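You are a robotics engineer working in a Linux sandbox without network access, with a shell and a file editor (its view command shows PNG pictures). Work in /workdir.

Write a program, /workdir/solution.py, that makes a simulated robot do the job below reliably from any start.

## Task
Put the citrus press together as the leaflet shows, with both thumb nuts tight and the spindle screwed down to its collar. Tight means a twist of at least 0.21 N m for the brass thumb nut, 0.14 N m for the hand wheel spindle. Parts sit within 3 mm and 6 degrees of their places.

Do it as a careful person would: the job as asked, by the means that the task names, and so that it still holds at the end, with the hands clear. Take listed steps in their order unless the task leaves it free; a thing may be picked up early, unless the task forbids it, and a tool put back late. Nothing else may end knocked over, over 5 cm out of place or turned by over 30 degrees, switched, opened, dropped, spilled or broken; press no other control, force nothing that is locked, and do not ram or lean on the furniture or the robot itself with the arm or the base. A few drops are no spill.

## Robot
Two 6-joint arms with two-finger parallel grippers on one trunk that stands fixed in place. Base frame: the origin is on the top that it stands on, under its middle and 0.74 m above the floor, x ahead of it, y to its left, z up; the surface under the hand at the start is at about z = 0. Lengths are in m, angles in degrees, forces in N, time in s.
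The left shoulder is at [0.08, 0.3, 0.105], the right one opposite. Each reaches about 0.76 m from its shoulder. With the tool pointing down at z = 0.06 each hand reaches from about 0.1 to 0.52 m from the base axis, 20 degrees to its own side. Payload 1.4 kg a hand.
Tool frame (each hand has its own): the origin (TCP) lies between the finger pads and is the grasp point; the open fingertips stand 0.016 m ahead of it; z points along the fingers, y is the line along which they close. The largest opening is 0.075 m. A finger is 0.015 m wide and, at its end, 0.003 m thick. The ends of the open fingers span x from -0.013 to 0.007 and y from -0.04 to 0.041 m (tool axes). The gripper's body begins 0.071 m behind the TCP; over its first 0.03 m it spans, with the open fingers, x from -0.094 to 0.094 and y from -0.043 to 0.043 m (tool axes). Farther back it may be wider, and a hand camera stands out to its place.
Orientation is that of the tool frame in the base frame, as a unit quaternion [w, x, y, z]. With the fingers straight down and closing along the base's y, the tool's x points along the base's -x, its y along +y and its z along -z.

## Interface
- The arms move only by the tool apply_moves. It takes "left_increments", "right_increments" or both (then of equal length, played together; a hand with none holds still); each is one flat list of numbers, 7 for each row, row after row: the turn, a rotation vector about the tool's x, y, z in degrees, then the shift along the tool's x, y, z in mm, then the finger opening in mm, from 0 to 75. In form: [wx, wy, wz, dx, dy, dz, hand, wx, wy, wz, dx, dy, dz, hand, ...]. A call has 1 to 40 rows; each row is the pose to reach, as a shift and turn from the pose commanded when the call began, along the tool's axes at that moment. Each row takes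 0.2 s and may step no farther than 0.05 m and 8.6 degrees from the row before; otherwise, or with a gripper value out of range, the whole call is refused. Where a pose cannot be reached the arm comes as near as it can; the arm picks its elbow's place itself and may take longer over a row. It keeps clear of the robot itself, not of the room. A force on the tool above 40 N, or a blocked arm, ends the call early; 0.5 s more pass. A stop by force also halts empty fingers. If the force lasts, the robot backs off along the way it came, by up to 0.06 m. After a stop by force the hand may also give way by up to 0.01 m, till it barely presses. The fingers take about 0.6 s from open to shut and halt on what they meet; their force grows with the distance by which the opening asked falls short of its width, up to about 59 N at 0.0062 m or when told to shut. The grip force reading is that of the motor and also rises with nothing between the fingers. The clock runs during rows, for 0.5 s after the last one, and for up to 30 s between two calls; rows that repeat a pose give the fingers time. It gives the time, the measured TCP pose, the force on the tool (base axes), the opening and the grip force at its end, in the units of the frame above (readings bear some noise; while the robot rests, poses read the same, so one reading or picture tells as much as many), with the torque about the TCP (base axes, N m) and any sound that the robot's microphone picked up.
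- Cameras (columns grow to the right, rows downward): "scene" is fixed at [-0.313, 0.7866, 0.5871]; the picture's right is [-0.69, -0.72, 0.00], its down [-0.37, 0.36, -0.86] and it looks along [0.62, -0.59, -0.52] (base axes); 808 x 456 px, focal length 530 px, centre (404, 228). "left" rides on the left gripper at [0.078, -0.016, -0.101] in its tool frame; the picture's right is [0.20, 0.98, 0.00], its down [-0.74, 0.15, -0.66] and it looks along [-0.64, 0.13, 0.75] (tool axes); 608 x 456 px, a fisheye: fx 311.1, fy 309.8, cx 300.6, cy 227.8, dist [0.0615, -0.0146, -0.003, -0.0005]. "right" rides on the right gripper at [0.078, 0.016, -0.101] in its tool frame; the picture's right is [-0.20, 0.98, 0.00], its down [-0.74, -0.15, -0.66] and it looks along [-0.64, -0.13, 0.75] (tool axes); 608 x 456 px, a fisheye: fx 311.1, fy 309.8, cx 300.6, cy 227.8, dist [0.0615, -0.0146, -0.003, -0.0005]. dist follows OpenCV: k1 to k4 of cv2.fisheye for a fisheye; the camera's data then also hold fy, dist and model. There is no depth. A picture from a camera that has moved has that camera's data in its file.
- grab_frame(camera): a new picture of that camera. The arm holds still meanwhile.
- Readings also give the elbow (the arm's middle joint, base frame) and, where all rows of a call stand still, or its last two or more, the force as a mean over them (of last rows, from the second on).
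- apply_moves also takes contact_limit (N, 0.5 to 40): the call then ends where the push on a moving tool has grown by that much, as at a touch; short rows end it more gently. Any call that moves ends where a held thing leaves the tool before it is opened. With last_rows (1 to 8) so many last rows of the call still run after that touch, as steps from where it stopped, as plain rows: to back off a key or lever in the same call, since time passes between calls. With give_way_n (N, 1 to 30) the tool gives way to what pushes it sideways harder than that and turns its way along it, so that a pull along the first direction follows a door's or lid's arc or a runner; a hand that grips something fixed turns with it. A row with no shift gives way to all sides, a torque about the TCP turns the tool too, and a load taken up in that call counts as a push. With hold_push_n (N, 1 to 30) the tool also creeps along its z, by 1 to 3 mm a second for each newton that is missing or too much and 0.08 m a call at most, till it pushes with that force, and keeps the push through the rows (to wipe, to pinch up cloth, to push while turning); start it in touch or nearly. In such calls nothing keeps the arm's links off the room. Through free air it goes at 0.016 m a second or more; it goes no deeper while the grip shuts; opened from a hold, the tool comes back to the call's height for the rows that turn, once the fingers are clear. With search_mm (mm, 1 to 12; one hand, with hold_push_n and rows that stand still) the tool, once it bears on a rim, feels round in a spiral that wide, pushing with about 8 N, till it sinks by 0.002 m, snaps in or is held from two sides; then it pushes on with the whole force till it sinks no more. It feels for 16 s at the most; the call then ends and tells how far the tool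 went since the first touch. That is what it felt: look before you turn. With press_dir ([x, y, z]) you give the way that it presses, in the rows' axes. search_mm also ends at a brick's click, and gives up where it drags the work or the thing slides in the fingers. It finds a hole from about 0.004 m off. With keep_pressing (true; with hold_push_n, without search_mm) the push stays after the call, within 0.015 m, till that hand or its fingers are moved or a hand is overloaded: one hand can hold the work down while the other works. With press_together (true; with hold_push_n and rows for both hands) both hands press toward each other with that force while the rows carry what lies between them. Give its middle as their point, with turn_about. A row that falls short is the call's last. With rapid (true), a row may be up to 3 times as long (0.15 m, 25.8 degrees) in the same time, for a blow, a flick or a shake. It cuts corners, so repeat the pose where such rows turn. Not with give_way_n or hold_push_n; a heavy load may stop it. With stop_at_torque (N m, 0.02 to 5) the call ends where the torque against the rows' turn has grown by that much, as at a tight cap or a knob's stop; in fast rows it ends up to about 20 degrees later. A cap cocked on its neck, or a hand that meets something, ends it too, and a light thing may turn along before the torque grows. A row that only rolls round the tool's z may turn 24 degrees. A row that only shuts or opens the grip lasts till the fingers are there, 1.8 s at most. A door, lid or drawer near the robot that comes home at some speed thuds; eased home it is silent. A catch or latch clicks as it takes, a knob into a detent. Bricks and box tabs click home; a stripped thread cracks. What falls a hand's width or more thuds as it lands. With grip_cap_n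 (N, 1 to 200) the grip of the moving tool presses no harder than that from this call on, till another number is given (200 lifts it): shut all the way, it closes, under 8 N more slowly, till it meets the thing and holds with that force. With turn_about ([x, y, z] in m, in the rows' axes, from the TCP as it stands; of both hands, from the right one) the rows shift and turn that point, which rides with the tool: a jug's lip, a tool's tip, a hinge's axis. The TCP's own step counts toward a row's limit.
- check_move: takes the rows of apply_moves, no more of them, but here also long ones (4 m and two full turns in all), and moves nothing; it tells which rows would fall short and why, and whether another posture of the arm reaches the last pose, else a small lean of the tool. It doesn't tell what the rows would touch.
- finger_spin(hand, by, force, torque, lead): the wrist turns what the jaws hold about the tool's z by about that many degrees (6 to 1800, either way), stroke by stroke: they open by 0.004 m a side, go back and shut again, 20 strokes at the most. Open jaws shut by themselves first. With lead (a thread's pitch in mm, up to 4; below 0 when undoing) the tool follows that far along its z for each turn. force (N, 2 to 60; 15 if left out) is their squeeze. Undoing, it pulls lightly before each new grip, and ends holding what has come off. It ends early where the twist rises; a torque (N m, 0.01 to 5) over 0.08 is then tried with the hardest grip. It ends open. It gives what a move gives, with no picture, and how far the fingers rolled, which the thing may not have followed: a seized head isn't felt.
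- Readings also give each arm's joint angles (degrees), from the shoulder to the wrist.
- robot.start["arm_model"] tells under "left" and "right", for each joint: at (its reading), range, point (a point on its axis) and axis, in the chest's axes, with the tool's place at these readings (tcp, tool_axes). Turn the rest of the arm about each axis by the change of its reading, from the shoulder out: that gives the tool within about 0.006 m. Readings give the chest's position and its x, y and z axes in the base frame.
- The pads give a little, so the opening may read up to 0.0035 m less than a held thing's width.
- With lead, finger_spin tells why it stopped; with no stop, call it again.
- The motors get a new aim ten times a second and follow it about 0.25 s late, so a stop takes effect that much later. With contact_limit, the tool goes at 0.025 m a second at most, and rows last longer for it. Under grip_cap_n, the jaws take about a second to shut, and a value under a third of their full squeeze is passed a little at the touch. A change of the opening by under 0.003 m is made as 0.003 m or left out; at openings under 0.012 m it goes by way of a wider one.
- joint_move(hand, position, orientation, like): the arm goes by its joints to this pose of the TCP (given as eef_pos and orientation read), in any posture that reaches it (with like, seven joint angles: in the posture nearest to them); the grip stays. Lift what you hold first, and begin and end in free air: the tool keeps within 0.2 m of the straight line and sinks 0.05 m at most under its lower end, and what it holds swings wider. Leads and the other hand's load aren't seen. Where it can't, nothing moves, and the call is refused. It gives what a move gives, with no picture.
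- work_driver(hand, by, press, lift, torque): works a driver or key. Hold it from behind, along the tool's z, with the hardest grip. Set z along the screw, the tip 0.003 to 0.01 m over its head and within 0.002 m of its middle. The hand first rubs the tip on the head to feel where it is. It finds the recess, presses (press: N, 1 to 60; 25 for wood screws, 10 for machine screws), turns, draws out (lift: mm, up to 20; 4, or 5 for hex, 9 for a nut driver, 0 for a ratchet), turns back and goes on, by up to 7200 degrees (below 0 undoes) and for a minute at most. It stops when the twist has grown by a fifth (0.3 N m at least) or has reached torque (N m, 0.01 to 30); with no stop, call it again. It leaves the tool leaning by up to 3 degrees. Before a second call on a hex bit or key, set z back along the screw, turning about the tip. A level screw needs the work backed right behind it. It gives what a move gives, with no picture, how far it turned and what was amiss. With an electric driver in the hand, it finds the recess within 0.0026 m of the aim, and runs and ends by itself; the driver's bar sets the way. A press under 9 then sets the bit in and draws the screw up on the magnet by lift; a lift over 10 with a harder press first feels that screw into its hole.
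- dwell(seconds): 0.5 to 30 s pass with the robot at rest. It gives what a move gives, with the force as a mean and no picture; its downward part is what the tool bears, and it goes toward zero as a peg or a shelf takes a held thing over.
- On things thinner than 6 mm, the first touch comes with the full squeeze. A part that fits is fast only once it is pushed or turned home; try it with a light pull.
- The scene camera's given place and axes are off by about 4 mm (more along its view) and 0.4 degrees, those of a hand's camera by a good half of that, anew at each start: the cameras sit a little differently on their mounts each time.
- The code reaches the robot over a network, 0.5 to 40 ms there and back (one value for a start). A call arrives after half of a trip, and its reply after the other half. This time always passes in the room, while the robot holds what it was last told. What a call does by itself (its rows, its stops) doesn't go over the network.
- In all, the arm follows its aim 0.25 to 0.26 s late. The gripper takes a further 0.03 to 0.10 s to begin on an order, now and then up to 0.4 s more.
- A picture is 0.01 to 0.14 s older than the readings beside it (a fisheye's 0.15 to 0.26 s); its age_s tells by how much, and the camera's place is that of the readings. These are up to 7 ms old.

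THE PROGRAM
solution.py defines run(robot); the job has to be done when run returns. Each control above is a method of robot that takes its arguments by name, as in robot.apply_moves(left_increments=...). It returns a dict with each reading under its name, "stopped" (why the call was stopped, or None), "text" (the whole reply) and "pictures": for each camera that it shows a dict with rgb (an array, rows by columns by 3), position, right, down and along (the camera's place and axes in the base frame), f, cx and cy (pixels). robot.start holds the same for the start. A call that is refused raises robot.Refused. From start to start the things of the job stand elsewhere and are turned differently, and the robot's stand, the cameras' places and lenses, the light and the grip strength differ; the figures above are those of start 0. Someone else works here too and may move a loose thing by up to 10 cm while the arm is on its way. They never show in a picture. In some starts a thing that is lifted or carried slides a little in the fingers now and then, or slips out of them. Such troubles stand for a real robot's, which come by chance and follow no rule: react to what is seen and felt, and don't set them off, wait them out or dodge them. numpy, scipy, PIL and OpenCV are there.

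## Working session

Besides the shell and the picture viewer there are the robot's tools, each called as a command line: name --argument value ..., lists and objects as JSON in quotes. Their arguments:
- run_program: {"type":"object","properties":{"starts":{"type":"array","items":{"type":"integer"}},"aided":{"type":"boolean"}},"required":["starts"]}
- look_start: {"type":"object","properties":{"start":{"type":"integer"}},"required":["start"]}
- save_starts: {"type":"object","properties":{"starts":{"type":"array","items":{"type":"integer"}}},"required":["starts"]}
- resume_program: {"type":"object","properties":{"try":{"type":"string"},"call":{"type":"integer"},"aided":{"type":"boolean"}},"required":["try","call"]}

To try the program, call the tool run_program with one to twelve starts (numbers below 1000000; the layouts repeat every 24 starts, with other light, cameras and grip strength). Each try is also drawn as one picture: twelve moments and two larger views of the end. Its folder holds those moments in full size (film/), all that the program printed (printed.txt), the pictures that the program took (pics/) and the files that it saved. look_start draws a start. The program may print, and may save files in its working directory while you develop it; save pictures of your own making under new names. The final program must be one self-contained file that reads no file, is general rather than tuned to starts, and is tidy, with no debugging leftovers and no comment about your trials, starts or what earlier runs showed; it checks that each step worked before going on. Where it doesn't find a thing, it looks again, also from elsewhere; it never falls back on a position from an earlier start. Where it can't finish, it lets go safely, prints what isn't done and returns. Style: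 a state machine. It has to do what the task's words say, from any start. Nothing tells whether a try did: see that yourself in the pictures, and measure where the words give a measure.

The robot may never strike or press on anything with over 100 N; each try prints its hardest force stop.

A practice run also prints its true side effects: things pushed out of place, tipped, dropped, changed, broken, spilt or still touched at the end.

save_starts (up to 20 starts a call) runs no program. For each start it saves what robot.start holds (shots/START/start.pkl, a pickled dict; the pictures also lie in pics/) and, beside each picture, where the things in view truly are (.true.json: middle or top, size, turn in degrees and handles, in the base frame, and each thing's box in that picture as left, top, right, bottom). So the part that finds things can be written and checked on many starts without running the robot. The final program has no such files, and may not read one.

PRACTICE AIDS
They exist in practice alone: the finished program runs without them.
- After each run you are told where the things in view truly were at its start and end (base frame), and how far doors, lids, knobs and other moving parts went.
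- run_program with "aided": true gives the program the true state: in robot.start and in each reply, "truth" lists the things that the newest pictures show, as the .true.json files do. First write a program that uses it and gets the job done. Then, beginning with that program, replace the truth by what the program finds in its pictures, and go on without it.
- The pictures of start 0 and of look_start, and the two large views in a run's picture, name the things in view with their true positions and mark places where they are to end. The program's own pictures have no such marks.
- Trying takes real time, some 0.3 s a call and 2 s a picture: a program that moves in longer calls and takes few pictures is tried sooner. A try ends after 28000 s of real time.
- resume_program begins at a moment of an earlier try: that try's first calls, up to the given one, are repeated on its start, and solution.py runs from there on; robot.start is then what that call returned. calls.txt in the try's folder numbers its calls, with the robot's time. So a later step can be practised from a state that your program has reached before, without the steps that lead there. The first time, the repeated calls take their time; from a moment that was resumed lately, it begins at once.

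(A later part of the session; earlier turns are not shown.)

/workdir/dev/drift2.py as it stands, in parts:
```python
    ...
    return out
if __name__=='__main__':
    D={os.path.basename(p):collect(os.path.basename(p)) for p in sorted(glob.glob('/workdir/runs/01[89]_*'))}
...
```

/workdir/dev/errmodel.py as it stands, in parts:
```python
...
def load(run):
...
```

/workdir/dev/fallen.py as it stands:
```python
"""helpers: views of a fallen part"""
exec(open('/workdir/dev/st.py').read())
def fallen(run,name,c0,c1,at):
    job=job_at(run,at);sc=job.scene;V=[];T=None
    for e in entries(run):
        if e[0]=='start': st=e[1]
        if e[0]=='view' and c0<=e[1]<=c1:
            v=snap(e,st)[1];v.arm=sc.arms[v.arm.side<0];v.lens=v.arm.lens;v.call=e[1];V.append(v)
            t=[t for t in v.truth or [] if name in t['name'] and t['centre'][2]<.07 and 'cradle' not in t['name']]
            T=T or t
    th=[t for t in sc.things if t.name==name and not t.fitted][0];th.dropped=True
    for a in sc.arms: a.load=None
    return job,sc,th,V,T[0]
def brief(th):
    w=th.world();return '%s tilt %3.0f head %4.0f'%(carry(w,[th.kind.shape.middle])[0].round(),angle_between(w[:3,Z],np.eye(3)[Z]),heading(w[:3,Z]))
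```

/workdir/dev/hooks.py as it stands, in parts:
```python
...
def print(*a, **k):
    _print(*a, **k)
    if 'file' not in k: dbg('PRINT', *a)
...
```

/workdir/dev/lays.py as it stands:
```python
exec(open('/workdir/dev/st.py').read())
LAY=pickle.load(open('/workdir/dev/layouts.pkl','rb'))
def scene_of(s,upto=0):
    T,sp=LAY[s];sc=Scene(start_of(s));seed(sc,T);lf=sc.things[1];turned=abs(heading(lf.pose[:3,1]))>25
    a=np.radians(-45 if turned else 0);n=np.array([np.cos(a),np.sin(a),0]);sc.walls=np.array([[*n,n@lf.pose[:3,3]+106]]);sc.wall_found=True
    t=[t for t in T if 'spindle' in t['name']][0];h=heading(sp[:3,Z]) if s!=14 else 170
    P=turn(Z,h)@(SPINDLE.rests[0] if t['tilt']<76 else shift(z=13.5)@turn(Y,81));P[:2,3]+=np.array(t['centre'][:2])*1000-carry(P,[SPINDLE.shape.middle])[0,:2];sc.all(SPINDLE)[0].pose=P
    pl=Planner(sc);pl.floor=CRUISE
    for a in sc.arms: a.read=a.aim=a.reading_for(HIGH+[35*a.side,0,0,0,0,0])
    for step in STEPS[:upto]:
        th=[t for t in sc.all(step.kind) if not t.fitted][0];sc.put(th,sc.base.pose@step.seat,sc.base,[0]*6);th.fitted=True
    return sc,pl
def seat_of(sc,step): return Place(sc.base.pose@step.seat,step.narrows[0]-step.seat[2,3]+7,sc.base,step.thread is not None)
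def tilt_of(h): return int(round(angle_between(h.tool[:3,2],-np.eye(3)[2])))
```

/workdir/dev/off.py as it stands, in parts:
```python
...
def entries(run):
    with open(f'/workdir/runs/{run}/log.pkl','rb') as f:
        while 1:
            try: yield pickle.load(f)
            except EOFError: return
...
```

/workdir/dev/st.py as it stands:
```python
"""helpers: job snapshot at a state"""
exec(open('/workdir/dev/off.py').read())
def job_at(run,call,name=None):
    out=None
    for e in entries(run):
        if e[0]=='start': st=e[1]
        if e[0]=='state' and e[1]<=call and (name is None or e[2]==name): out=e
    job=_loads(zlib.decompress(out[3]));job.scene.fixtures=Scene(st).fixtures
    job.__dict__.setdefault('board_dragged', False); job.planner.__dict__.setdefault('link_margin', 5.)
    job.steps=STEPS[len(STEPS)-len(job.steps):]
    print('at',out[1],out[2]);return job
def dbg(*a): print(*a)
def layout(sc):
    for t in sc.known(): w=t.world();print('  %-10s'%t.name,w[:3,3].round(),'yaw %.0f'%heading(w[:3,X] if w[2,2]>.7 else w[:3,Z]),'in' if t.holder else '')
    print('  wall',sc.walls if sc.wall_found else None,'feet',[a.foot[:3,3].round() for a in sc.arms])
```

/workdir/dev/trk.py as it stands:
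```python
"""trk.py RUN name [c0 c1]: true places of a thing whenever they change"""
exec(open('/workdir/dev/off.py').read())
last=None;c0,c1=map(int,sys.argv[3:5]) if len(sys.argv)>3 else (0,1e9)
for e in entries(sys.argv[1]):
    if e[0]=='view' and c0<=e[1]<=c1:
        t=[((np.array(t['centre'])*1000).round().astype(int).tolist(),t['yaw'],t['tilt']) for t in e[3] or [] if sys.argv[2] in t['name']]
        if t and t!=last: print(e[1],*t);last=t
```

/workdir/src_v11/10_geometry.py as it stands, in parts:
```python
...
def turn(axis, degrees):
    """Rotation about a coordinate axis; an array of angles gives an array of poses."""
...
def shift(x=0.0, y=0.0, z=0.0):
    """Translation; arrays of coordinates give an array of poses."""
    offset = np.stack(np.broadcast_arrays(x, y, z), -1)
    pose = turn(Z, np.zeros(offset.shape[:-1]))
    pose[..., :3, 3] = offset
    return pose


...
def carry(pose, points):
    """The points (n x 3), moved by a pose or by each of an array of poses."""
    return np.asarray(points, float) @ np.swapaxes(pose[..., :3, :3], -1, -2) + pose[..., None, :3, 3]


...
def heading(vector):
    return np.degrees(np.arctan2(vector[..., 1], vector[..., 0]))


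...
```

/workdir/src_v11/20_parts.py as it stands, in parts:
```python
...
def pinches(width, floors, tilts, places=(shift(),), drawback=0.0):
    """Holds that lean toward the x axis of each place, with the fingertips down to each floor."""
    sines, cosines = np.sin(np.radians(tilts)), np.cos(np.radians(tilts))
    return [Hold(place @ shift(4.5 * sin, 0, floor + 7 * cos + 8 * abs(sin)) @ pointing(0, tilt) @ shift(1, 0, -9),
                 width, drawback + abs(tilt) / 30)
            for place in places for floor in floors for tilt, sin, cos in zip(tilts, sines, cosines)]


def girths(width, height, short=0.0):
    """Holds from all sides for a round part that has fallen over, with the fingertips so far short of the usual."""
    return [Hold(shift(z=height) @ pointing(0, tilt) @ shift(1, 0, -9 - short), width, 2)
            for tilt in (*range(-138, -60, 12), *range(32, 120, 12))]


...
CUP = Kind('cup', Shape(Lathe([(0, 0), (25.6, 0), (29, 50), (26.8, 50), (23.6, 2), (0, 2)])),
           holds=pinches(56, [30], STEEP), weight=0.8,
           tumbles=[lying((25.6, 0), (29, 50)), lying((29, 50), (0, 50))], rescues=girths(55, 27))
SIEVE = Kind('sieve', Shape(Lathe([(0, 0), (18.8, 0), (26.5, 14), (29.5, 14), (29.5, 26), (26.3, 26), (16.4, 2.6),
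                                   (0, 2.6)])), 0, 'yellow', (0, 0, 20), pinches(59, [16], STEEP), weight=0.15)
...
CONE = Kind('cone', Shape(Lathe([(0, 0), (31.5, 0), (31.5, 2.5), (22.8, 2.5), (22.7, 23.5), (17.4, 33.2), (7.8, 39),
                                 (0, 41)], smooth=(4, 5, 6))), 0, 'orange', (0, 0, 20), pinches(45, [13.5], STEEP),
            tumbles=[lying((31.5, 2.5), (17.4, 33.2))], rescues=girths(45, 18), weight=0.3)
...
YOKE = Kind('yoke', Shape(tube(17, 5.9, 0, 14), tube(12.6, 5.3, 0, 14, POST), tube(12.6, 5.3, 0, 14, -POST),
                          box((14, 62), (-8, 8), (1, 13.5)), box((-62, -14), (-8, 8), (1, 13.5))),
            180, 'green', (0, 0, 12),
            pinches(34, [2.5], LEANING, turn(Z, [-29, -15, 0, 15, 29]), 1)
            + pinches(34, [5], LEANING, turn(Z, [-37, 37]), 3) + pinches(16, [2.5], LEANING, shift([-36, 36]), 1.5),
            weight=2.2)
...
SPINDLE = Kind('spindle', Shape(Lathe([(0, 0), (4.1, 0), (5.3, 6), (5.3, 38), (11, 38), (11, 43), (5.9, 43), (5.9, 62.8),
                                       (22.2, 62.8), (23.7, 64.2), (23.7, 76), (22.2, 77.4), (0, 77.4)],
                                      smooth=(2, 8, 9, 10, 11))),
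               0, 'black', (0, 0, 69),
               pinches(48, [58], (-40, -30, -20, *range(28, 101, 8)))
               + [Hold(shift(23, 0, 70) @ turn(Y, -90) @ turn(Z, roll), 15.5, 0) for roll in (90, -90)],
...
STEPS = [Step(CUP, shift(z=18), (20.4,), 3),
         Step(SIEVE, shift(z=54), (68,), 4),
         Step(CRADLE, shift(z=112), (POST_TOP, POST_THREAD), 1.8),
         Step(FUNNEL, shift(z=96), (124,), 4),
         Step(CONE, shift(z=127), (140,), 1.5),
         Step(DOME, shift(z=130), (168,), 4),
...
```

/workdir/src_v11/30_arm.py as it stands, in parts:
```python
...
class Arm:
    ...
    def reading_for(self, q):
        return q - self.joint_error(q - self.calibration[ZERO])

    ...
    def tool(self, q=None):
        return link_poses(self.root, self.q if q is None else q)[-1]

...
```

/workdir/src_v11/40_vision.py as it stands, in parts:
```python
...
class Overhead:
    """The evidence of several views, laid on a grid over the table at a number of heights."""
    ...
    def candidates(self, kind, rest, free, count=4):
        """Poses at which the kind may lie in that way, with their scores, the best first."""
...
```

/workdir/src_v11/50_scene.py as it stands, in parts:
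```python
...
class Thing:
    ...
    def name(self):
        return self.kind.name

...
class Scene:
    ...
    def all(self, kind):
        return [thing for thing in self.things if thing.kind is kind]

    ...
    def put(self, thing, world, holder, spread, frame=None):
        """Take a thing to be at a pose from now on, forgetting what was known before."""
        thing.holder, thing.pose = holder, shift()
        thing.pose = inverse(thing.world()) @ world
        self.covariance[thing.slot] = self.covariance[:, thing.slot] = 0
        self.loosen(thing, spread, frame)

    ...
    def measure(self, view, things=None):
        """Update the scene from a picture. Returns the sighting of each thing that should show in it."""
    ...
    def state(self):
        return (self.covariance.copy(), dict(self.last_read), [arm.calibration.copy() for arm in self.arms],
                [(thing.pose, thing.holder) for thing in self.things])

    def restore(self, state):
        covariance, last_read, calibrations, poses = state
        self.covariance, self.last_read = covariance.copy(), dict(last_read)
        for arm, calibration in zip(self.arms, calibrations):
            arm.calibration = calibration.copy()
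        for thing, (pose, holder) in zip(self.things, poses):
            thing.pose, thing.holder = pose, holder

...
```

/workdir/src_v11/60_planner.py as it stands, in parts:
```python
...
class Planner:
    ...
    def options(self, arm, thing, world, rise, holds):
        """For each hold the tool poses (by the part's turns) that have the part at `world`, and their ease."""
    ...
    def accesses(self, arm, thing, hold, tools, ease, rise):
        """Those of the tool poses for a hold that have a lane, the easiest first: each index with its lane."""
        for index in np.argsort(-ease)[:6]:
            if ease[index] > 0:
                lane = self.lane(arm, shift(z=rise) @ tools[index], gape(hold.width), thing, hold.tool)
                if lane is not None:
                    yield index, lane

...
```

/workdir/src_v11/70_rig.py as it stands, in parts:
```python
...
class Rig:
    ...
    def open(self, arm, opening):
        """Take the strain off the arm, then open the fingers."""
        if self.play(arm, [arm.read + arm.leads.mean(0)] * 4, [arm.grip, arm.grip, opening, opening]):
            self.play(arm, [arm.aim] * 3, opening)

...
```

View /tmp/a.png

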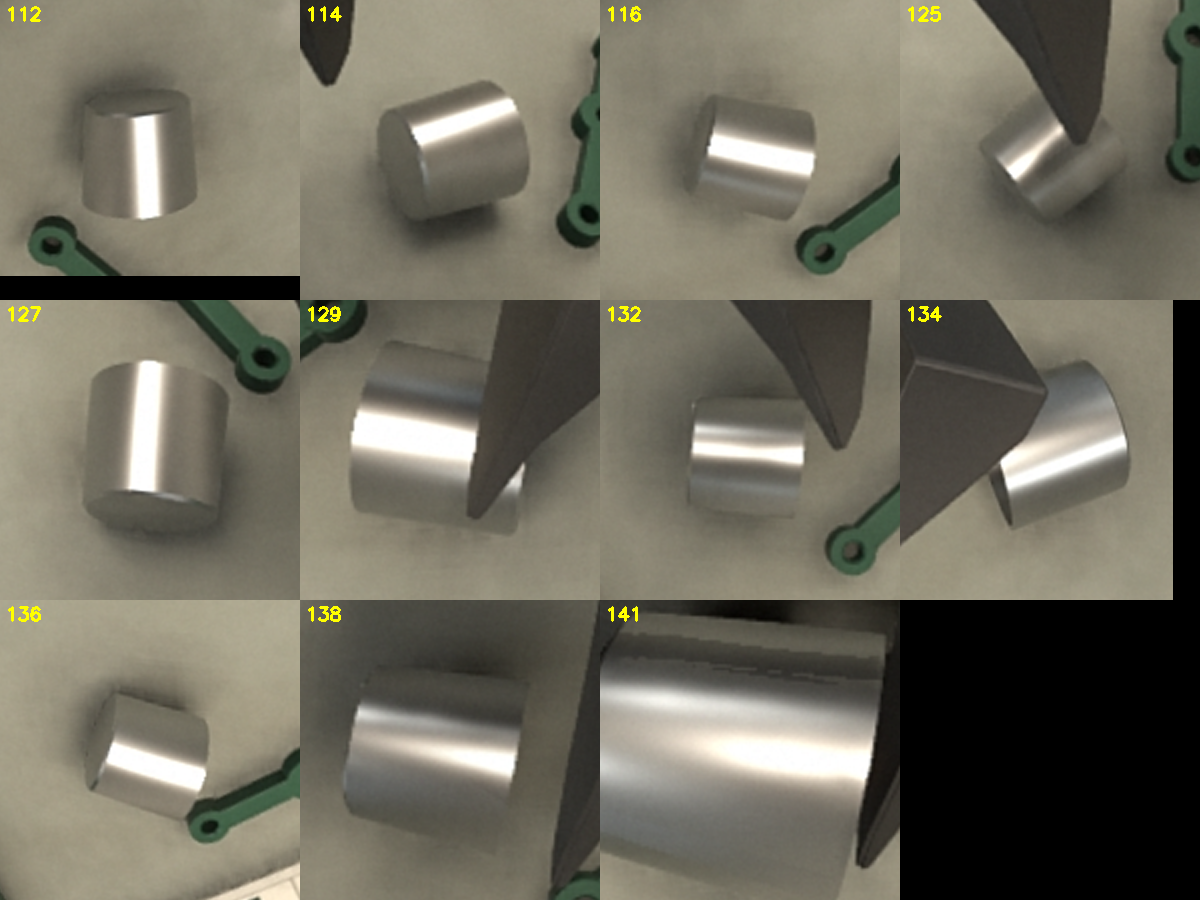

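```bash
cd /workdir; cat > /tmp/t2.py <<'EOF'
exec(open('/workdir/dev/fallen.py').read())
job=job_at('022_start56',116);layout(job.scene)
for e in entries('022_start56'):
    if e[0]=='view' and e[1] in(7,22,116):
        print([(t['name'],(np.array(t['centre'])*1000).round().tolist()) for t in e[3]])
EOF
python3 /tmp/t2.py; grep -v "see " runs/022_start56/dbg.txt | head -5
```

```text
at 116 reach
  base       [374. 178.   0.] yaw 90 
  leaflet    [567. 503.   0.] yaw -88 
  peg board  [453. -37.  -0.] yaw -94 
  yoke       [389. 490.  -0.] yaw 98 
  sieve      [223. 117.  -0.] yaw -0 
  cone       [ 242. -116.    0.] yaw 0 
  nut        [256. -33.   0.] yaw 0 
  nut        [178.  21.  -0.] yaw 0 
  sleeve     [458.  25.  10.] yaw -94 
  sleeve     [454. -27.   9.] yaw -94 
  spindle    [485.  -0.   4.] yaw -36 
  cradle     [ 99. 496.   0.] yaw 175 
  funnel     [231. 228.  -0.] yaw -0 
  cup        [501. 235.  26.] yaw 89 
  dome       [ 354. -260.   -0.] yaw 0 
  wall [[  1.    -0.01   0.   668.61]] feet [array([ 60., 300.,   0.]), array([  60., -300.,    0.])]
[('press base', [372.0, 182.0, 121.0]), ('steel juice cup', [270.0, 344.0, 25.0]), ('yellow pulp sieve', [223.0, 120.0, 13.0]), ('funnel cradle', [96.0, 498.0, 6.0]), ('press funnel', [230.0, 229.0, 22.0]), ('orange reamer cone', [243.0, -113.0, 21.0]), ('press dome', [356.0, -257.0, 29.0]), ('green yoke', [387.0, 492.0, 7.0]), ('long black sleeve', [457.0, 29.0, 55.0]), ('long black sleeve', [453.0, -23.0, 55.0]), ('hand wheel spindle', [515.0, -17.0, 15.0]), ('brass thumb nut', [179.0, 23.0, 8.0]), ('brass thumb nut', [257.0, -31.0, 8.0])]
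[('press base', [372.0, 182.0, 121.0]), ('steel juice cup', [270.0, 344.0, 25.0]), ('yellow pulp sieve', [223.0, 120.0, 13.0]), ('funnel cradle', [96.0, 498.0, 6.0]), ('press funnel', [230.0, 229.0, 22.0]), ('orange reamer cone', [243.0, -113.0, 21.0]), ('press dome', [356.0, -257.0, 29.0]), ('green yoke', [387.0, 492.0, 7.0]), ('long black sleeve', [457.0, 29.0, 55.0]), ('long black sleeve', [453.0, -23.0, 55.0]), ('hand wheel spindle', [515.0, -17.0, 15.0]), ('brass thumb nut', [179.0, 23.0, 8.0]), ('brass thumb nut', [257.0, -31.0, 8.0]), ('beech peg board', [452.0, -32.0, 25.0]), ('leaflet', [561.0, 502.0, 133.0])]
[('press base', [372.0, 182.0, 121.0]), ('steel juice cup', [322.0, 399.0, 27.0]), ('yellow pulp sieve', [223.0, 120.0, 13.0]), ('funnel cradle', [96.0, 498.0, 6.0]), ('press funnel', [230.0, 229.0, 22.0]), ('orange reamer cone', [243.0, -113.0, 21.0]), ('press dome', [356.0, -257.0, 29.0]), ('green yoke', [387.0, 492.0, 7.0]), ('long black sleeve', [457.0, 29.0, 55.0]), ('long black sleeve', [453.0, -23.0, 55.0]), ('hand wheel spindle', [515.0, -17.0, 15.0]), ('brass thumb nut', [179.0, 23.0, 8.0]), ('leaflet', [561.0, 502.0, 133.0])]
[0 0s] get_up cpu 1
[4 9s] find_base cpu 1
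[45 105s] find_parts cpu 13
[100 276s] choose cpu 51
[100 276s] reach cup left tilt 40 w 56  cpu 51
```

```bash
cd /workdir; cat > /tmp/t3.py <<'EOF'
exec(open('/workdir/dev/fallen.py').read())
def hyps(sc,th,mid,views,step=30):
    before=sc.state();out=[]
    for rest in th.rests:
        lean=abs(rest[Z,Z])<.99
        for yaw in range(0,360,step) if lean else [0]:
            p=turn(Z,yaw)@rest;p[:2,3]+=mid[:2]-carry(p,[th.kind.shape.middle])[0,:2]
            sc.put(th,p,None,[.7*lean+.02,.7*lean+.02,12*lean+.02,6,6,.4])
            for v in views[:2]: sc.measure(v,[th])
            S=[s for v in views[::-1] for s in sc.measure(v,[th]).values()]
            out.append((np.sum([s.agreement for s in S])/(len(S)+.3),brief(th),np.round([s.agreement for s in S],2),sum(s.count for s in S)));sc.restore(before)
    return sorted(out,key=lambda o:-o[0])
if __name__=='__main__':
    job,sc,th,V,T=fallen('022_start56','cup',110,146,116);c=np.array(T['centre'])*1000;B={v.call:v for v in V}
    for sub in ((112,114,116),(114,127,136,134),(129,138,141,127)):
        t0=time.time();o=hyps(sc,th,c+[6,-5,0],[B[k] for k in sub]);print(sub,time.time()-t0)
        for x in o[:7]: print('  %.2f'%x[0],*x[1:])
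    th.pose=None
    for sub in ((112,114,116),(123,125,127),(132,134,136)):
        oh=Overhead(sc,[B[k] for k in sub]);th.pose=None
        for rest in th.rests: print(sub,[(round(float(m),2),carry(p,[CUP.shape.middle])[0,:2].round().tolist(),round(heading(p[:3,Z]))) for m,p in oh.candidates(CUP,rest,sc.free)])
EOF
python3 /tmp/t3.py
```

```text
at 116 reach
(112, 114, 116) 3.0341219902038574
  0.52 [325. 397.  27.] tilt  87 head   52 [0.55 0.6  0.56] 245
  0.52 [325. 397.  27.] tilt  87 head   52 [0.55 0.6  0.57] 245
  0.30 [342. 394.  26.] tilt  89 head  144 [0.23 0.17 0.58] 294
  0.29 [342. 395.  26.] tilt  89 head  144 [0.23 0.16 0.58] 293
  0.28 [344. 393.  28.] tilt  85 head  -37 [0.46 0.15 0.33] 256
  0.25 [329. 403.  27.] tilt  86 head  -34 [0.41 0.08 0.35] 258
  0.22 [328. 394.  27.] tilt  86 head -150 [0.27 0.2  0.25] 370
(114, 127, 136, 134) 3.83547306060791
  0.57 [324. 397.  27.] tilt  87 head   53 [0.77 0.54 0.52 0.61] 320
  0.57 [324. 397.  27.] tilt  87 head   53 [0.77 0.54 0.52 0.61] 320
  0.42 [325. 393.  27.] tilt  86 head   54 [0.34 0.48 0.46 0.53] 295
  0.38 [338. 393.  27.] tilt  89 head  145 [0.69 0.17 0.56 0.2 ] 414
  0.35 [340. 397.  26.] tilt  89 head  145 [0.59 0.2  0.57 0.15] 408
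  0.29 [334. 388.  27.] tilt  86 head -121 [0.77 0.18 0.11 0.17] 417
  0.24 [322. 394.  27.] tilt  87 head  -32 [0.45 0.2  0.26 0.14] 315
(129, 138, 141, 127) 4.873978853225708
  0.49 [323. 396.  27.] tilt  86 head   53 [0.5  0.54 0.46 0.62] 468
  0.39 [335. 390.  26.] tilt  90 head  145 [0.28 0.53 0.52 0.36] 593
  0.26 [341. 392.  28.] tilt  83 head  -35 [0.25 0.15 0.23 0.48] 341
  0.25 [331. 385.  27.] tilt  87 head  -35 [0.23 0.29 0.33 0.25] 357
  0.24 [334. 387.  27.] tilt  86 head   51 [0.22 0.33 0.33 0.14] 449
  0.22 [334. 386.  27.] tilt  86 head -122 [0.18 0.28 0.35 0.15] 419
  0.21 [334. 385.  28.] tilt  84 head  142 [0.18 0.26 0.32 0.13] 698
(112, 114, 116) [(0.16, [335.0, 386.0], 0), (0.13, [263.0, 173.0], 0), (0.12, [278.0, 167.0], 0), (0.12, [326.0, 398.0], 0)]
(112, 114, 116) [(0.33, [314.0, 415.0], -32), (0.32, [501.0, 258.0], 87), (0.32, [516.0, 258.0], 87), (0.32, [531.0, 258.0], 87)]
(112, 114, 116) [(0.16, [335.0, 386.0], 0), (0.14, [473.0, 248.0], 0), (0.12, [470.0, 173.0], 0), (0.11, [269.0, 152.0], 0)]
(123, 125, 127) [(0.17, [290.0, 29.0], 0), (0.15, [335.0, 386.0], 0), (0.14, [455.0, 71.0], 0), (0.14, [206.0, 275.0], 0)]
(123, 125, 127) [(0.39, [338.0, 394.0], 146), (0.37, [344.0, 301.0], -90), (0.36, [374.0, 43.0], 146), (0.36, [359.0, 301.0], -90)]
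(123, 125, 127) [(0.16, [332.0, 386.0], 0), (0.13, [374.0, 41.0], 0), (0.12, [320.0, 401.0], 0), (0.11, [467.0, 119.0], 0)]
(132, 134, 136) [(0.16, [311.0, 407.0], 0), (0.13, [329.0, 389.0], 0), (0.11, [347.0, 380.0], 0), (0.11, [296.0, 407.0], 0)]
(132, 134, 136) [(0.42, [306.0, 409.0], -39), (0.37, [294.0, 421.0], -39), (0.36, [332.0, 391.0], 146), (0.33, [313.0, 419.0], -47)]
(132, 134, 136) [(0.17, [305.0, 407.0], 0), (0.1, [50.0, 425.0], 0), (0.1, [332.0, 389.0], 0), (0.1, [347.0, 383.0], 0)]
```

```bash
cd /workdir; for r in 61 68; do echo == $r; awk '/TEST DROP funnel/{f=1} f' runs/022_start$r/dbg.txt | cut -c1-170 | head -24; done;  awk '/TEST DROP nut/{f=1} f' runs/022_start57/dbg.txt | grep -v "see .*base"| cut -c1-120 | head -70
```

```text
== 61
[162 350s] TEST DROP funnel [261.28 -64.44  98.78] tilt 39.388662797158055
[164 353s] deliver cpu 40
[164 353s] PRINT deliver: the funnel is not in the hand
[164 353s] recover cpu 40
[166 357s] PRINT Looking again for the funnel.
[166 357s] search cpu 40
[181 407s]     see 181 l funn:0.22
[181 407s]     see 181 l funn:0.23
[181 407s]     see 181 l funn:0.21
[181 407s]     see 181 l base:0.58 peg :0.56 siev:0.80 cone:0.49 nut:0.72 nut:0.48 slee:0.62 slee:0.60 spin:0.51 crad:0.64 cup:0.38 dome:0.57
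[183 409s]     see 183 l funn:0.20
[183 409s]     see 183 l funn:0.21
[183 409s]     see 183 l funn:0.22
[183 409s]     see 183 l base:0.52 peg :0.57 siev:0.82 cone:0.51 nut:0.78 nut:0.47 slee:0.57 slee:0.61 spin:0.54 crad:0.66
[192 440s]     see 192 r funn:0.12
[192 440s]     see 192 r funn:0.15
[192 440s]     see 192 r funn:0.13
[192 440s]     see 192 r base:0.61 leaf:0.46 yoke:0.60 crad:0.45
[194 443s]     see 194 r funn:0.14
[194 443s]     see 194 r funn:0.15
[194 443s]     see 194 r funn:0.15
[194 443s]     see 194 r base:0.56 leaf:0.56 peg :0.73 yoke:0.61 nut:0.62 slee:0.74 slee:0.84 crad:0.61
[203 475s]     see 203 l funn:0.14
[203 475s]     see 203 l funn:0.16
== 68
[134 307s] TEST DROP funnel [161.3  103.76  98.11] tilt 44.52751990964531
[136 310s] deliver cpu 35
[136 310s] PRINT deliver: the funnel is not in the hand
[136 310s] recover cpu 35
[138 314s] PRINT Looking again for the funnel.
[138 314s] search cpu 35
[153 364s]     see 153 l funn:0.15
[153 364s]     see 153 l funn:0.20
[153 364s]     see 153 l funn:0.21
[153 364s]     see 153 l base:0.45 leaf:0.59 peg :0.69 cone:0.59 nut:0.75 slee:0.65 slee:0.74 spin:0.42 crad:0.52 dome:0.42
[155 372s]     see 155 r funn:0.08
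[155 372s]     see 155 r funn:0.32
[155 372s]     see 155 r funn:0.31
[155 372s]     see 155 r base:0.61 leaf:0.58 peg :0.77 yoke:0.59 siev:0.64 nut:0.67 slee:0.78 slee:0.78 spin:0.47 crad:0.43
[157 376s]     see 157 l funn:0.21
[157 376s]     see 157 l funn:0.22
[157 376s]     see 157 l funn:0.23
[157 376s]     see 157 l base:0.49 leaf:0.95 peg :0.71 siev:0.68 nut:0.79 slee:0.73 spin:0.44 crad:0.46 cup:0.71 dome:0.65
[159 382s]     see 159 r funn:0.24
[159 382s]     see 159 r funn:0.27
[159 382s]     see 159 r funn:0.27
[159 382s]     see 159 r base:0.51 leaf:0.52 yoke:0.57 siev:0.65 crad:0.46 cup:0.49
[159 382s] check cpu 48
[159 382s]   sits rise -15.1 aside 4.0 tilt 0.5 [([314, 271, 118], -90.0, 0)]
[324 684s] TEST DROP nut [301.8  237.05  85.09] tilt 37.1846702677832
[326 688s] deliver cpu 83
[326 688s] PRINT deliver: the nut is not in the hand
[326 688s] recover cpu 83
[328 692s] PRINT Looking again for the nut.
[328 692s] search cpu 83
[334 700s] choose cpu 85
[334 700s] reach nut right tilt 44 w 28 relay cpu 86
[339 749s]     see 339 r nut:0.70
[339 749s]     see 339 r nut:0.71
[339 749s]     see 339 r nut:0.71
[339 749s]     see 339 r 
[341 754s]     see 341 r nut:0.70
[341 754s]     see 341 r 
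[341 754s] grasp cpu 115
[342 755s]   gripped nut 26.7 of 28
[343 758s] deliver cpu 115
[344 758s]     see 344 r nut:0.62
[344 758s]     see 344 r nut:0.62
[344 758s]     see 344 r nut:0.63
[344 758s]     see 344 r nut:0.63
[344 758s]     see 344 r 
[344 758s]   in hand True [ 0.3  0.1 -0.1  0.6  0.2 -1. ]
[345 767s] set_down cpu 117
[346 771s] release cpu 117
[348 775s] choose cpu 117
[348 775s] reach nut left tilt 44 w 28  cpu 117
[351 796s]     see 351 l nut:0.73
[354 803s]     see 354 l nut:0.69
[354 803s]     see 354 l nut:0.69
[354 803s]     see 354 l nut:0.69
[355 804s] grasp cpu 122
[356 806s]   gripped nut 26.0 of 28
[357 809s] deliver cpu 122
[358 809s]     see 358 l nut:0.64
[358 809s]     see 358 l nut:0.65
[358 809s]     see 358 l nut:0.66
[358 809s]   in hand True [-0.1  0.7 -0.   0.3 -0.4 -0.5]
[360 815s] line_up cpu 123
[362 827s]     see 362 l nut:0.64
[362 827s]   in hand True [-0.2  1.1  0.   0.4 -0.4 -0.8]
[363 827s]     see 363 r nut:0.54
[363 827s]     see 363 r nut:0.54
[363 827s]     see 363 r nut:0.58
[363 827s]   miss 2.77 sd [0.65 0.53 0.38]
[365 828s]     see 365 l nut:0.63
[365 828s]   in hand True [-0.1  0.8 -0.   0.1 -0.3 -0.3]
[366 828s]     see 366 r nut:0.48
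[366 828s]     see 366 r nut:0.49
[366 828s]     see 366 r nut:0.44
[366 828s]   miss 0.99 sd [0.46 0.33 0.22]
[368 832s] lower cpu 128
[369 834s]   sink 8.0 radius 0 -> 12.06 [-0.11  0.18]
[370 839s]   sink 8.0 radius 1.2 -> 7.25 [-0.34  0.49]
[370 839s] start_thread cpu 128
[371 840s]   push 7.53
[372 846s]   started 97.5 7.53
[372 846s] release cpu 128
[374 849s] check cpu 128
[375 849s]     see 375 r nut:0.59
[376 849s]     see 376 l nut:0.63
[376 849s]   sits rise 7.1 aside 0.1 tilt 0.5 [([399, 137, 243], 91.0, 0)]
[376 849s]   sits rise 7.1 aside 0.1 tilt 0.5 [([399, 137, 243], 91.0, 0)]
[376 849s] choose cpu 129
[376 849s] take_up cpu 129
[379 867s]   swing left tilt 68 112.5
[380 867s]     see 380 l nut:0.51
[380 867s]     see 380 l nut:0.51
[380 867s]     see 380 l nut:0.52
[380 867s]     see 380 l leaf:0.87 yoke:0.59 slee:0.61
```

```bash
cd /workdir; awk '/TEST DROP nut/{f=1} f' runs/022_start57/dbg.txt | grep -v "see .*base"| cut -c1-120 | awk -F'[][ ]' '$2>=395 && $2<=530' | grep -v "stroke\|tighten\|^.*\] *\[(" | head -90; python3 dev/trk.py 022_start57 nut 320 520 | cut -c1-120 | grep -v "236\], .*236" | head -30
```

```text
[403 988s]     see 403 l nut:0.57
[403 988s]     see 403 l leaf:0.46 yoke:0.51 slee:0.57 dome:0.21
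[403 988s]   height 3.06 of 3.00 [([399, 137, 239], 86.0, 0)]
[414 1048s]     see 414 l nut:0.57
[414 1048s]     see 414 l leaf:0.54 yoke:0.52 slee:0.62 dome:0.39
[414 1048s]   height 1.22 of 1.10 [([399, 137, 237], -95.0, 0)]
[423 1095s]     see 423 l nut:0.56
[423 1095s]     see 423 l leaf:0.57 yoke:0.50 slee:0.64 dome:0.41
[423 1095s]   height -0.41 of -0.34 [([399, 137, 236], -161.0, 0)]
[434 1128s] check cpu 135
[435 1128s]     see 435 l nut:0.61
[435 1128s]     see 435 l leaf:0.75 yoke:0.50 slee:0.82
[435 1128s]   sits rise -0.1 aside 0.3 tilt 0.3 [([399, 137, 236], 150.0, 0)]
[435 1128s]   sits rise -0.1 aside 0.3 tilt 0.3 [([399, 137, 236], 150.0, 0)]
[435 1128s] choose cpu 135
[435 1128s] PRINT Looking again for the nut.
[435 1128s] search cpu 135
[441 1139s] choose cpu 137
[441 1139s] reach peg board right tilt 0 w 7.4 relay cpu 139
[444 1156s]     see 444 r peg :0.57
[447 1162s]     see 447 r peg :0.65
[447 1162s]     see 447 r spin:0.29
[447 1162s] grasp cpu 142
[448 1163s]   gripped peg board 8.4 of 7.4
[448 1163s] set_down cpu 142
[449 1166s] release cpu 142
[451 1169s] choose cpu 142
[451 1169s] PRINT Looking again for the nut.
[451 1169s] search cpu 143
[459 1192s] choose cpu 148
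[459 1192s] PRINT Looking again for the nut.
[459 1192s] search cpu 149
[465 1214s] choose cpu 151
[465 1214s] reach nut left tilt 44 w 28  cpu 151
[467 1220s]     see 467 l nut:0.54
[467 1220s]     see 467 l nut:0.54
[467 1220s]     see 467 l nut:0.54
[469 1225s]     see 469 l nut:0.25
[469 1225s]     see 469 l nut:0.33
[469 1225s]     see 469 l nut:0.32
[471 1228s]     see 471 l nut:0.50
[473 1232s]     see 473 l nut:0.38
[473 1232s]     see 473 l nut:0.33
[473 1232s]     see 473 l nut:0.32
[475 1234s] grasp cpu 152
[476 1236s]   gripped nut 26.7 of 28
[477 1239s] deliver cpu 152
[478 1239s]     see 478 l nut:0.46
[478 1239s]     see 478 l nut:0.47
[478 1239s]     see 478 l nut:0.49
[478 1239s]     see 478 l nut:0.49
[478 1239s]   in hand True [-0.5 -4.9  0.1  0.5 -0.6 -0.6]
[480 1246s] line_up cpu 153
[482 1255s]     see 482 l nut:0.42
[482 1255s]     see 482 l nut:0.36
[482 1255s]     see 482 l nut:0.15
[482 1255s]     see 482 l nut:0.17
[482 1255s]   in hand True [-0.6 -5.2  0.2  1.  -0.7 -0.9]
[483 1255s]     see 483 r nut:0.36
[483 1255s]     see 483 r nut:0.47
[483 1255s]     see 483 r nut:0.53
[483 1255s]   miss 5.62 sd [0.38 0.38 0.27]
[487 1260s]     see 487 l nut:0.45
[487 1260s]     see 487 l nut:0.51
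[487 1260s]   in hand True [-0.   9.6 -0.3 -2.2 -0.8  7.3]
[488 1260s]     see 488 r nut:0.28
[488 1260s]     see 488 r nut:0.32
[488 1260s]     see 488 r nut:0.43
[488 1260s]   miss 2.17 sd [0.39 0.42 0.28]
[491 1263s]     see 491 l nut:0.39
[491 1263s]     see 491 l nut:0.43
[491 1263s]     see 491 l nut:0.39
[491 1263s]     see 491 l nut:0.61
[491 1263s]   in hand True [ -0.2   3.9   0.5 -11.6  -1.9  -2.6]
[492 1263s]     see 492 r 
[492 1263s]   miss 4.04 sd [1.51 0.2  0.24]
[494 1268s] lower cpu 158
[495 1270s]   sink 8.0 radius 0 -> 11.27 [ 2.12 -1.14]
[496 1275s]   sink 8.0 radius 1.2 -> 7.88 [ 1.56 -1.67]
[496 1275s] start_thread cpu 158
[497 1276s]   push 8.19
[498 1281s]   started 82.5 7.26
[498 1281s] release cpu 158
[500 1284s] check cpu 158
[501 1284s]     see 501 r nut:0.12
[501 1284s]     see 501 r nut:0.49
[501 1284s]     see 501 r nut:0.50
[502 1284s]     see 502 l nut:0.46
[502 1284s]     see 502 l nut:0.46
[502 1284s]     see 502 l nut:0.47
330 ([-113, -91, 8], -31.0, 0) ([254, 383, 8], 117.0, 180)
344 ([-112, -93, 79], -31.0, 0) ([254, 383, 8], 117.0, 180)
351 ([394, -97, 8], 158.0, 0) ([254, 383, 8], 117.0, 180)
358 ([394, -95, 73], 158.0, 1) ([254, 383, 8], 117.0, 180)
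362 ([402, 136, 260], -172.0, 1) ([254, 383, 8], 117.0, 180)
365 ([399, 138, 256], -172.0, 0) ([254, 383, 8], 117.0, 180)
375 ([399, 137, 243], 91.0, 0) ([254, 383, 8], 117.0, 180)
392 ([399, 137, 241], -95.0, 0) ([254, 383, 8], 117.0, 180)
403 ([399, 137, 239], 86.0, 0) ([254, 383, 8], 117.0, 180)
414 ([399, 137, 237], -95.0, 0) ([254, 383, 8], 117.0, 180)
423 ([399, 137, 236], -161.0, 0) ([254, 383, 8], 117.0, 180)
429 ([399, 137, 236], 156.0, 0) ([254, 383, 8], 117.0, 180)
433 ([399, 137, 236], 150.0, 0) ([254, 383, 8], 117.0, 180)
478 ([399, 137, 236], 150.0, 0) ([255, 385, 82], 118.0, 180)
482 ([399, 137, 236], 150.0, 0) ([306, 31, 258], 148.0, 175)
487 ([399, 137, 236], 150.0, 0) ([299, 32, 262], 148.0, 179)
491 ([399, 137, 236], 150.0, 0) ([301, 34, 261], 148.0, 177)
```

```bash
cd /workdir; cat > /tmp/t4.py <<'EOF'
exec(open('/workdir/dev/lays.py').read())
bad=pickle.load(open('/tmp/bad_0.pkl','rb'))+pickle.load(open('/tmp/bad_12.pkl','rb'))+[(6,0,shift(139,270)),(6,0,shift(134,274))]
T=range(-60,85,10)
extra={CUP:pinches(56,[30],T)+pinches(2.5,[38],T,shift(y=[27.6,-27.6])),SIEVE:pinches(59,[16],T)+pinches(4,[19],T,shift(y=[27.5,-27.5])),CONE:pinches(45,[13.5],T),
 YOKE:pinches(34,[2.5],range(-40,80,8),turn(Z,[-29,-15,0,15,29]))+pinches(16,[2.5],range(-40,80,8),shift([-48,-36,36,48]))+pinches(25.2,[2.5],range(-40,80,8),[shift(x)@turn(Z,a) for x in(72,) for a in (-40,-20,0,20,40,140,160,180,200,220)]),
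 SPINDLE:pinches(48,[58],range(-130,131,10))+girths(22,40.5,4)+girths(11,25,4)}
for s,n,p in bad:
    sc,pl=scene_of(s,n);th=[t for t in sc.all(STEPS[n].kind) if not t.fitted][0];th.pose=p
    for a in sc.arms: a.read=a.aim=a.reading_for(a.aside)
    print(s,th.name,p[:2,3].round(),'head %.0f'%heading(p[:3,Z] if th.kind is SPINDLE else p[:3,X]),'wall %.0f'%(sc.walls[0,3]-sc.walls[0,:3]@p[:3,3]))
    pl.link_margin=-4
    for rise in (72,35):
      out=[]
      for arm in sc.arms:
        H=extra[th.kind];tools,ease=pl.options(arm,th,p,rise,H)
        out+=[(round(e.max()),arm.name[0],h.width,tilt_of(h)*int(np.sign(h.tool[2,0])or 1),any(pl.accesses(arm,th,h,t,e,rise))) for h,t,e in sorted(zip(H,tools,ease),key=lambda x:-x[2].max())[:5] if e.max()>0]
      print('   ',rise,sorted(out)[::-1][:6])
EOF
python3 /tmp/t4.py
```

```text
4 cone [611.  28.] head 26 wall 143
    72 [(28, 'l', 45, -50, True), (27, 'r', 45, -50, True)]
    35 [(28, 'r', 45, -50, True), (28, 'l', 45, -40, True), (28, 'l', 45, -50, True)]
4 yoke [623. 261.] head -151 wall 300
    72 [(19, 'l', 25.2, -48, True), (17, 'l', 34, 40, True)]
    35 [(23, 'l', 25.2, 24, False), (20, 'l', 34, 40, True), (20, 'l', 25.2, 16, False), (19, 'l', 25.2, -48, True), (16, 'l', 25.2, -40, False)]
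4 yoke [615. 263.] head -151 wall 307
    72 [(16, 'l', 34, 32, True)]
    35 [(20, 'l', 34, 32, True)]
5 yoke [722. 346.] head -126 wall 280
    72 [(23, 'l', 25.2, -48, True), (17, 'l', 25.2, -48, True)]
    35 [(27, 'l', 25.2, -40, True), (23, 'l', 25.2, -48, True), (22, 'l', 25.2, -48, True)]
6 cup [130. 375.] head -154 wall 540
    72 [(29, 'l', 2.5, 0, True), (29, 'l', 2.5, -10, True), (27, 'l', 2.5, 0, True), (26, 'l', 2.5, 10, True), (25, 'l', 2.5, 10, True), (17, 'r', 2.5, -60, True)]
    35 [(31, 'l', 2.5, 10, True), (31, 'l', 2.5, 0, True), (30, 'l', 2.5, 20, True), (30, 'l', 2.5, -10, True), (29, 'l', 2.5, 20, True), (23, 'r', 2.5, -60, True)]
13 sieve [134. 364.] head 4 wall 518
    72 [(30, 'l', 4, 0, True), (29, 'l', 4, 10, True), (28, 'l', 4, 20, True), (28, 'l', 4, 10, True), (27, 'l', 4, 20, True)]
    35 [(31, 'l', 4, 20, True), (31, 'l', 4, 10, True), (30, 'l', 4, 30, True), (30, 'l', 4, 20, True), (30, 'l', 4, 0, True), (8, 'r', 4, -50, True)]
17 yoke [631. 234.] head 52 wall 256
    72 [(24, 'l', 25.2, -48, True)]
    35 [(26, 'l', 25.2, -40, True), (24, 'l', 25.2, -48, True), (19, 'l', 34, -40, True)]
18 spindle [ 500. -103.] head 9 wall 186
    72 [(30, 'r', 11, -104, True), (28, 'r', 22, -104, True), (27, 'r', 11, -116, True), (25, 'r', 48, -110, True), (14, 'r', 22, -116, True)]
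    35 [(30, 'r', 22, -104, True), (30, 'r', 11, -104, True), (27, 'r', 11, -116, True), (26, 'r', 48, -110, True), (16, 'r', 11, -92, True)]
18 spindle [507. -85.] head 9 wall 179
    72 [(28, 'r', 11, -104, True), (26, 'r', 11, -116, True), (22, 'r', 48, -110, True), (22, 'r', 22, -104, True), (11, 'r', 22, -116, True)]
    35 [(30, 'r', 11, -104, True), (29, 'r', 22, -104, True), (26, 'r', 48, -110, True), (26, 'r', 11, -116, True), (13, 'r', 22, -116, True)]
18 spindle [ 542. -110.] head 9 wall 144
    72 [(17, 'r', 11, -104, True), (5, 'r', 11, -116, True), (2, 'r', 22, -104, True), (1, 'r', 22, -116, True)]
    35 [(26, 'r', 11, -104, True), (19, 'r', 48, -110, True), (16, 'r', 22, -104, True), (5, 'r', 11, -116, True), (1, 'r', 22, -116, True)]
18 spindle [ 509. -175.] head 9 wall 177
    72 [(30, 'r', 48, -120, True), (30, 'r', 22, -104, True), (30, 'r', 22, -116, True), (30, 'r', 11, -104, True), (30, 'r', 11, -116, True)]
    35 [(30, 'r', 48, -120, True), (30, 'r', 22, -104, True), (30, 'r', 22, -116, True), (30, 'r', 11, -104, True), (30, 'r', 11, -116, True)]
6 cup [139. 270.] head 0 wall 531
    72 [(31, 'r', 2.5, -50, True), (30, 'r', 2.5, -40, True), (28, 'r', 2.5, -60, True), (22, 'r', 56, -50, True), (21, 'l', 2.5, 0, True), (12, 'l', 2.5, 10, True)]
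    35 [(31, 'r', 2.5, -50, True), (30, 'r', 2.5, -40, True), (28, 'r', 2.5, -60, True), (28, 'l', 2.5, 10, True), (27, 'l', 2.5, 20, True), (26, 'r', 56, -50, True)]
6 cup [134. 274.] head 0 wall 536
    72 [(30, 'r', 2.5, -50, True), (29, 'r', 2.5, -40, True), (28, 'r', 2.5, -60, True)]
    35 [(30, 'r', 2.5, -50, True), (29, 'r', 2.5, -40, True), (28, 'r', 2.5, -60, True), (22, 'l', 2.5, 20, True), (20, 'l', 2.5, 10, True), (18, 'r', 56, 40, True)]
```

```bash
cd /workdir; awk '/TEST DROP slee/{f=1} f' runs/022_start64/dbg.txt | grep -v "see .*base"| cut -c1-140 | sed -n '1,6p;28,80p'; grep -h "gripped funnel" runs/02*/dbg.txt | awk '{print $5}' | sort -n | tr '\n' ' '
```

```text
[226 449s] TEST DROP sleeve [ 355.33 -218.52   75.34] tilt 8.860383359143771
[228 452s] deliver cpu 45
[228 452s] PRINT deliver: the sleeve is not in the hand
[228 452s] recover cpu 45
[230 456s] PRINT Looking again for the sleeve.
[230 456s] search cpu 45
[259 514s]   sink 0 radius 0 -> 12.97 [ 2.29 -0.91]
[261 520s]   sink 0 radius 1.2 -> -0.21 [1.11 0.33]
[261 520s] release cpu 50
[263 525s] check cpu 50
[264 525s]     see 264 r slee:0.76
[264 525s]     see 264 r slee:0.77
[265 525s]     see 265 l slee:0.78
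[265 525s]   sits rise -0.5 aside 0.2 tilt 0.0 [([443, 28, 169], -82.0, 0), ([341, -251, 57], -63.0, 57)]
[265 525s]   sits rise -0.5 aside 0.2 tilt 0.0 [([443, 28, 169], -82.0, 0), ([341, -251, 57], -63.0, 57)]
[265 525s] choose cpu 50
[265 525s] PRINT Looking again for the sleeve.
[265 525s] search cpu 51
[279 568s] choose cpu 56
[279 568s] reach sleeve right tilt 80 w 18.2  cpu 57
[282 589s]     see 282 r slee:0.42
[282 589s]     see 282 r slee:0.42
[282 589s]     see 282 r slee:0.52
[285 596s]     see 285 r slee:0.31
[285 596s]     see 285 r slee:0.37
[285 596s]     see 285 r slee:0.53
[287 599s]     see 287 r slee:0.30
[287 599s]     see 287 r slee:0.48
[287 599s]     see 287 r slee:0.49
[287 599s] PRINT reach: there is no room for the hand at the sleeve
[287 599s] recover cpu 69
[289 603s] choose cpu 69
[289 603s] reach sleeve right tilt 80 w 18.2  cpu 70
[289 603s] PRINT reach: the right hand finds no way there for the sleeve
[289 603s] recover cpu 70
[290 606s] choose cpu 70
[290 606s] reach sleeve right tilt 80 w 18.2  cpu 72
[290 606s] PRINT reach: the right hand finds no way there for the sleeve
[290 606s] recover cpu 72
[291 609s] choose cpu 72
[291 609s] reach sleeve right tilt 80 w 18.2  cpu 73
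[291 609s] PRINT reach: the right hand finds no way there for the sleeve
[291 609s] recover cpu 73
[292 612s] choose cpu 73
[292 612s] reach sleeve right tilt 80 w 18.2  cpu 74
[292 612s] PRINT reach: the right hand finds no way there for the sleeve
[292 612s] recover cpu 75
[293 615s] choose cpu 75
[293 615s] reach sleeve right tilt 80 w 18.2  cpu 76
[293 615s] PRINT reach: the right hand finds no way there for the sleeve
[293 615s] recover cpu 76
[294 618s] choose cpu 76
[294 618s] reach sleeve right tilt 80 w 18.2  cpu 77
[294 618s] PRINT reach: the right hand finds no way there for the sleeve
[294 618s] recover cpu 78
[295 621s] choose cpu 78
[295 621s] finish cpu 78
[295 621s] PRINT The right arm finds no free way to draw in.
[295 621s] PRINT Not done: sleeve, yoke, nut, nut, spindle
2.2 2.4 2.4 2.4 2.7 2.7 2.7 2.7 2.8 2.9 2.9 2.9 3.0 3.0 3.1 3.2 3.2 3.2 3.3 3.4 3.4 3.4 8.3 
```

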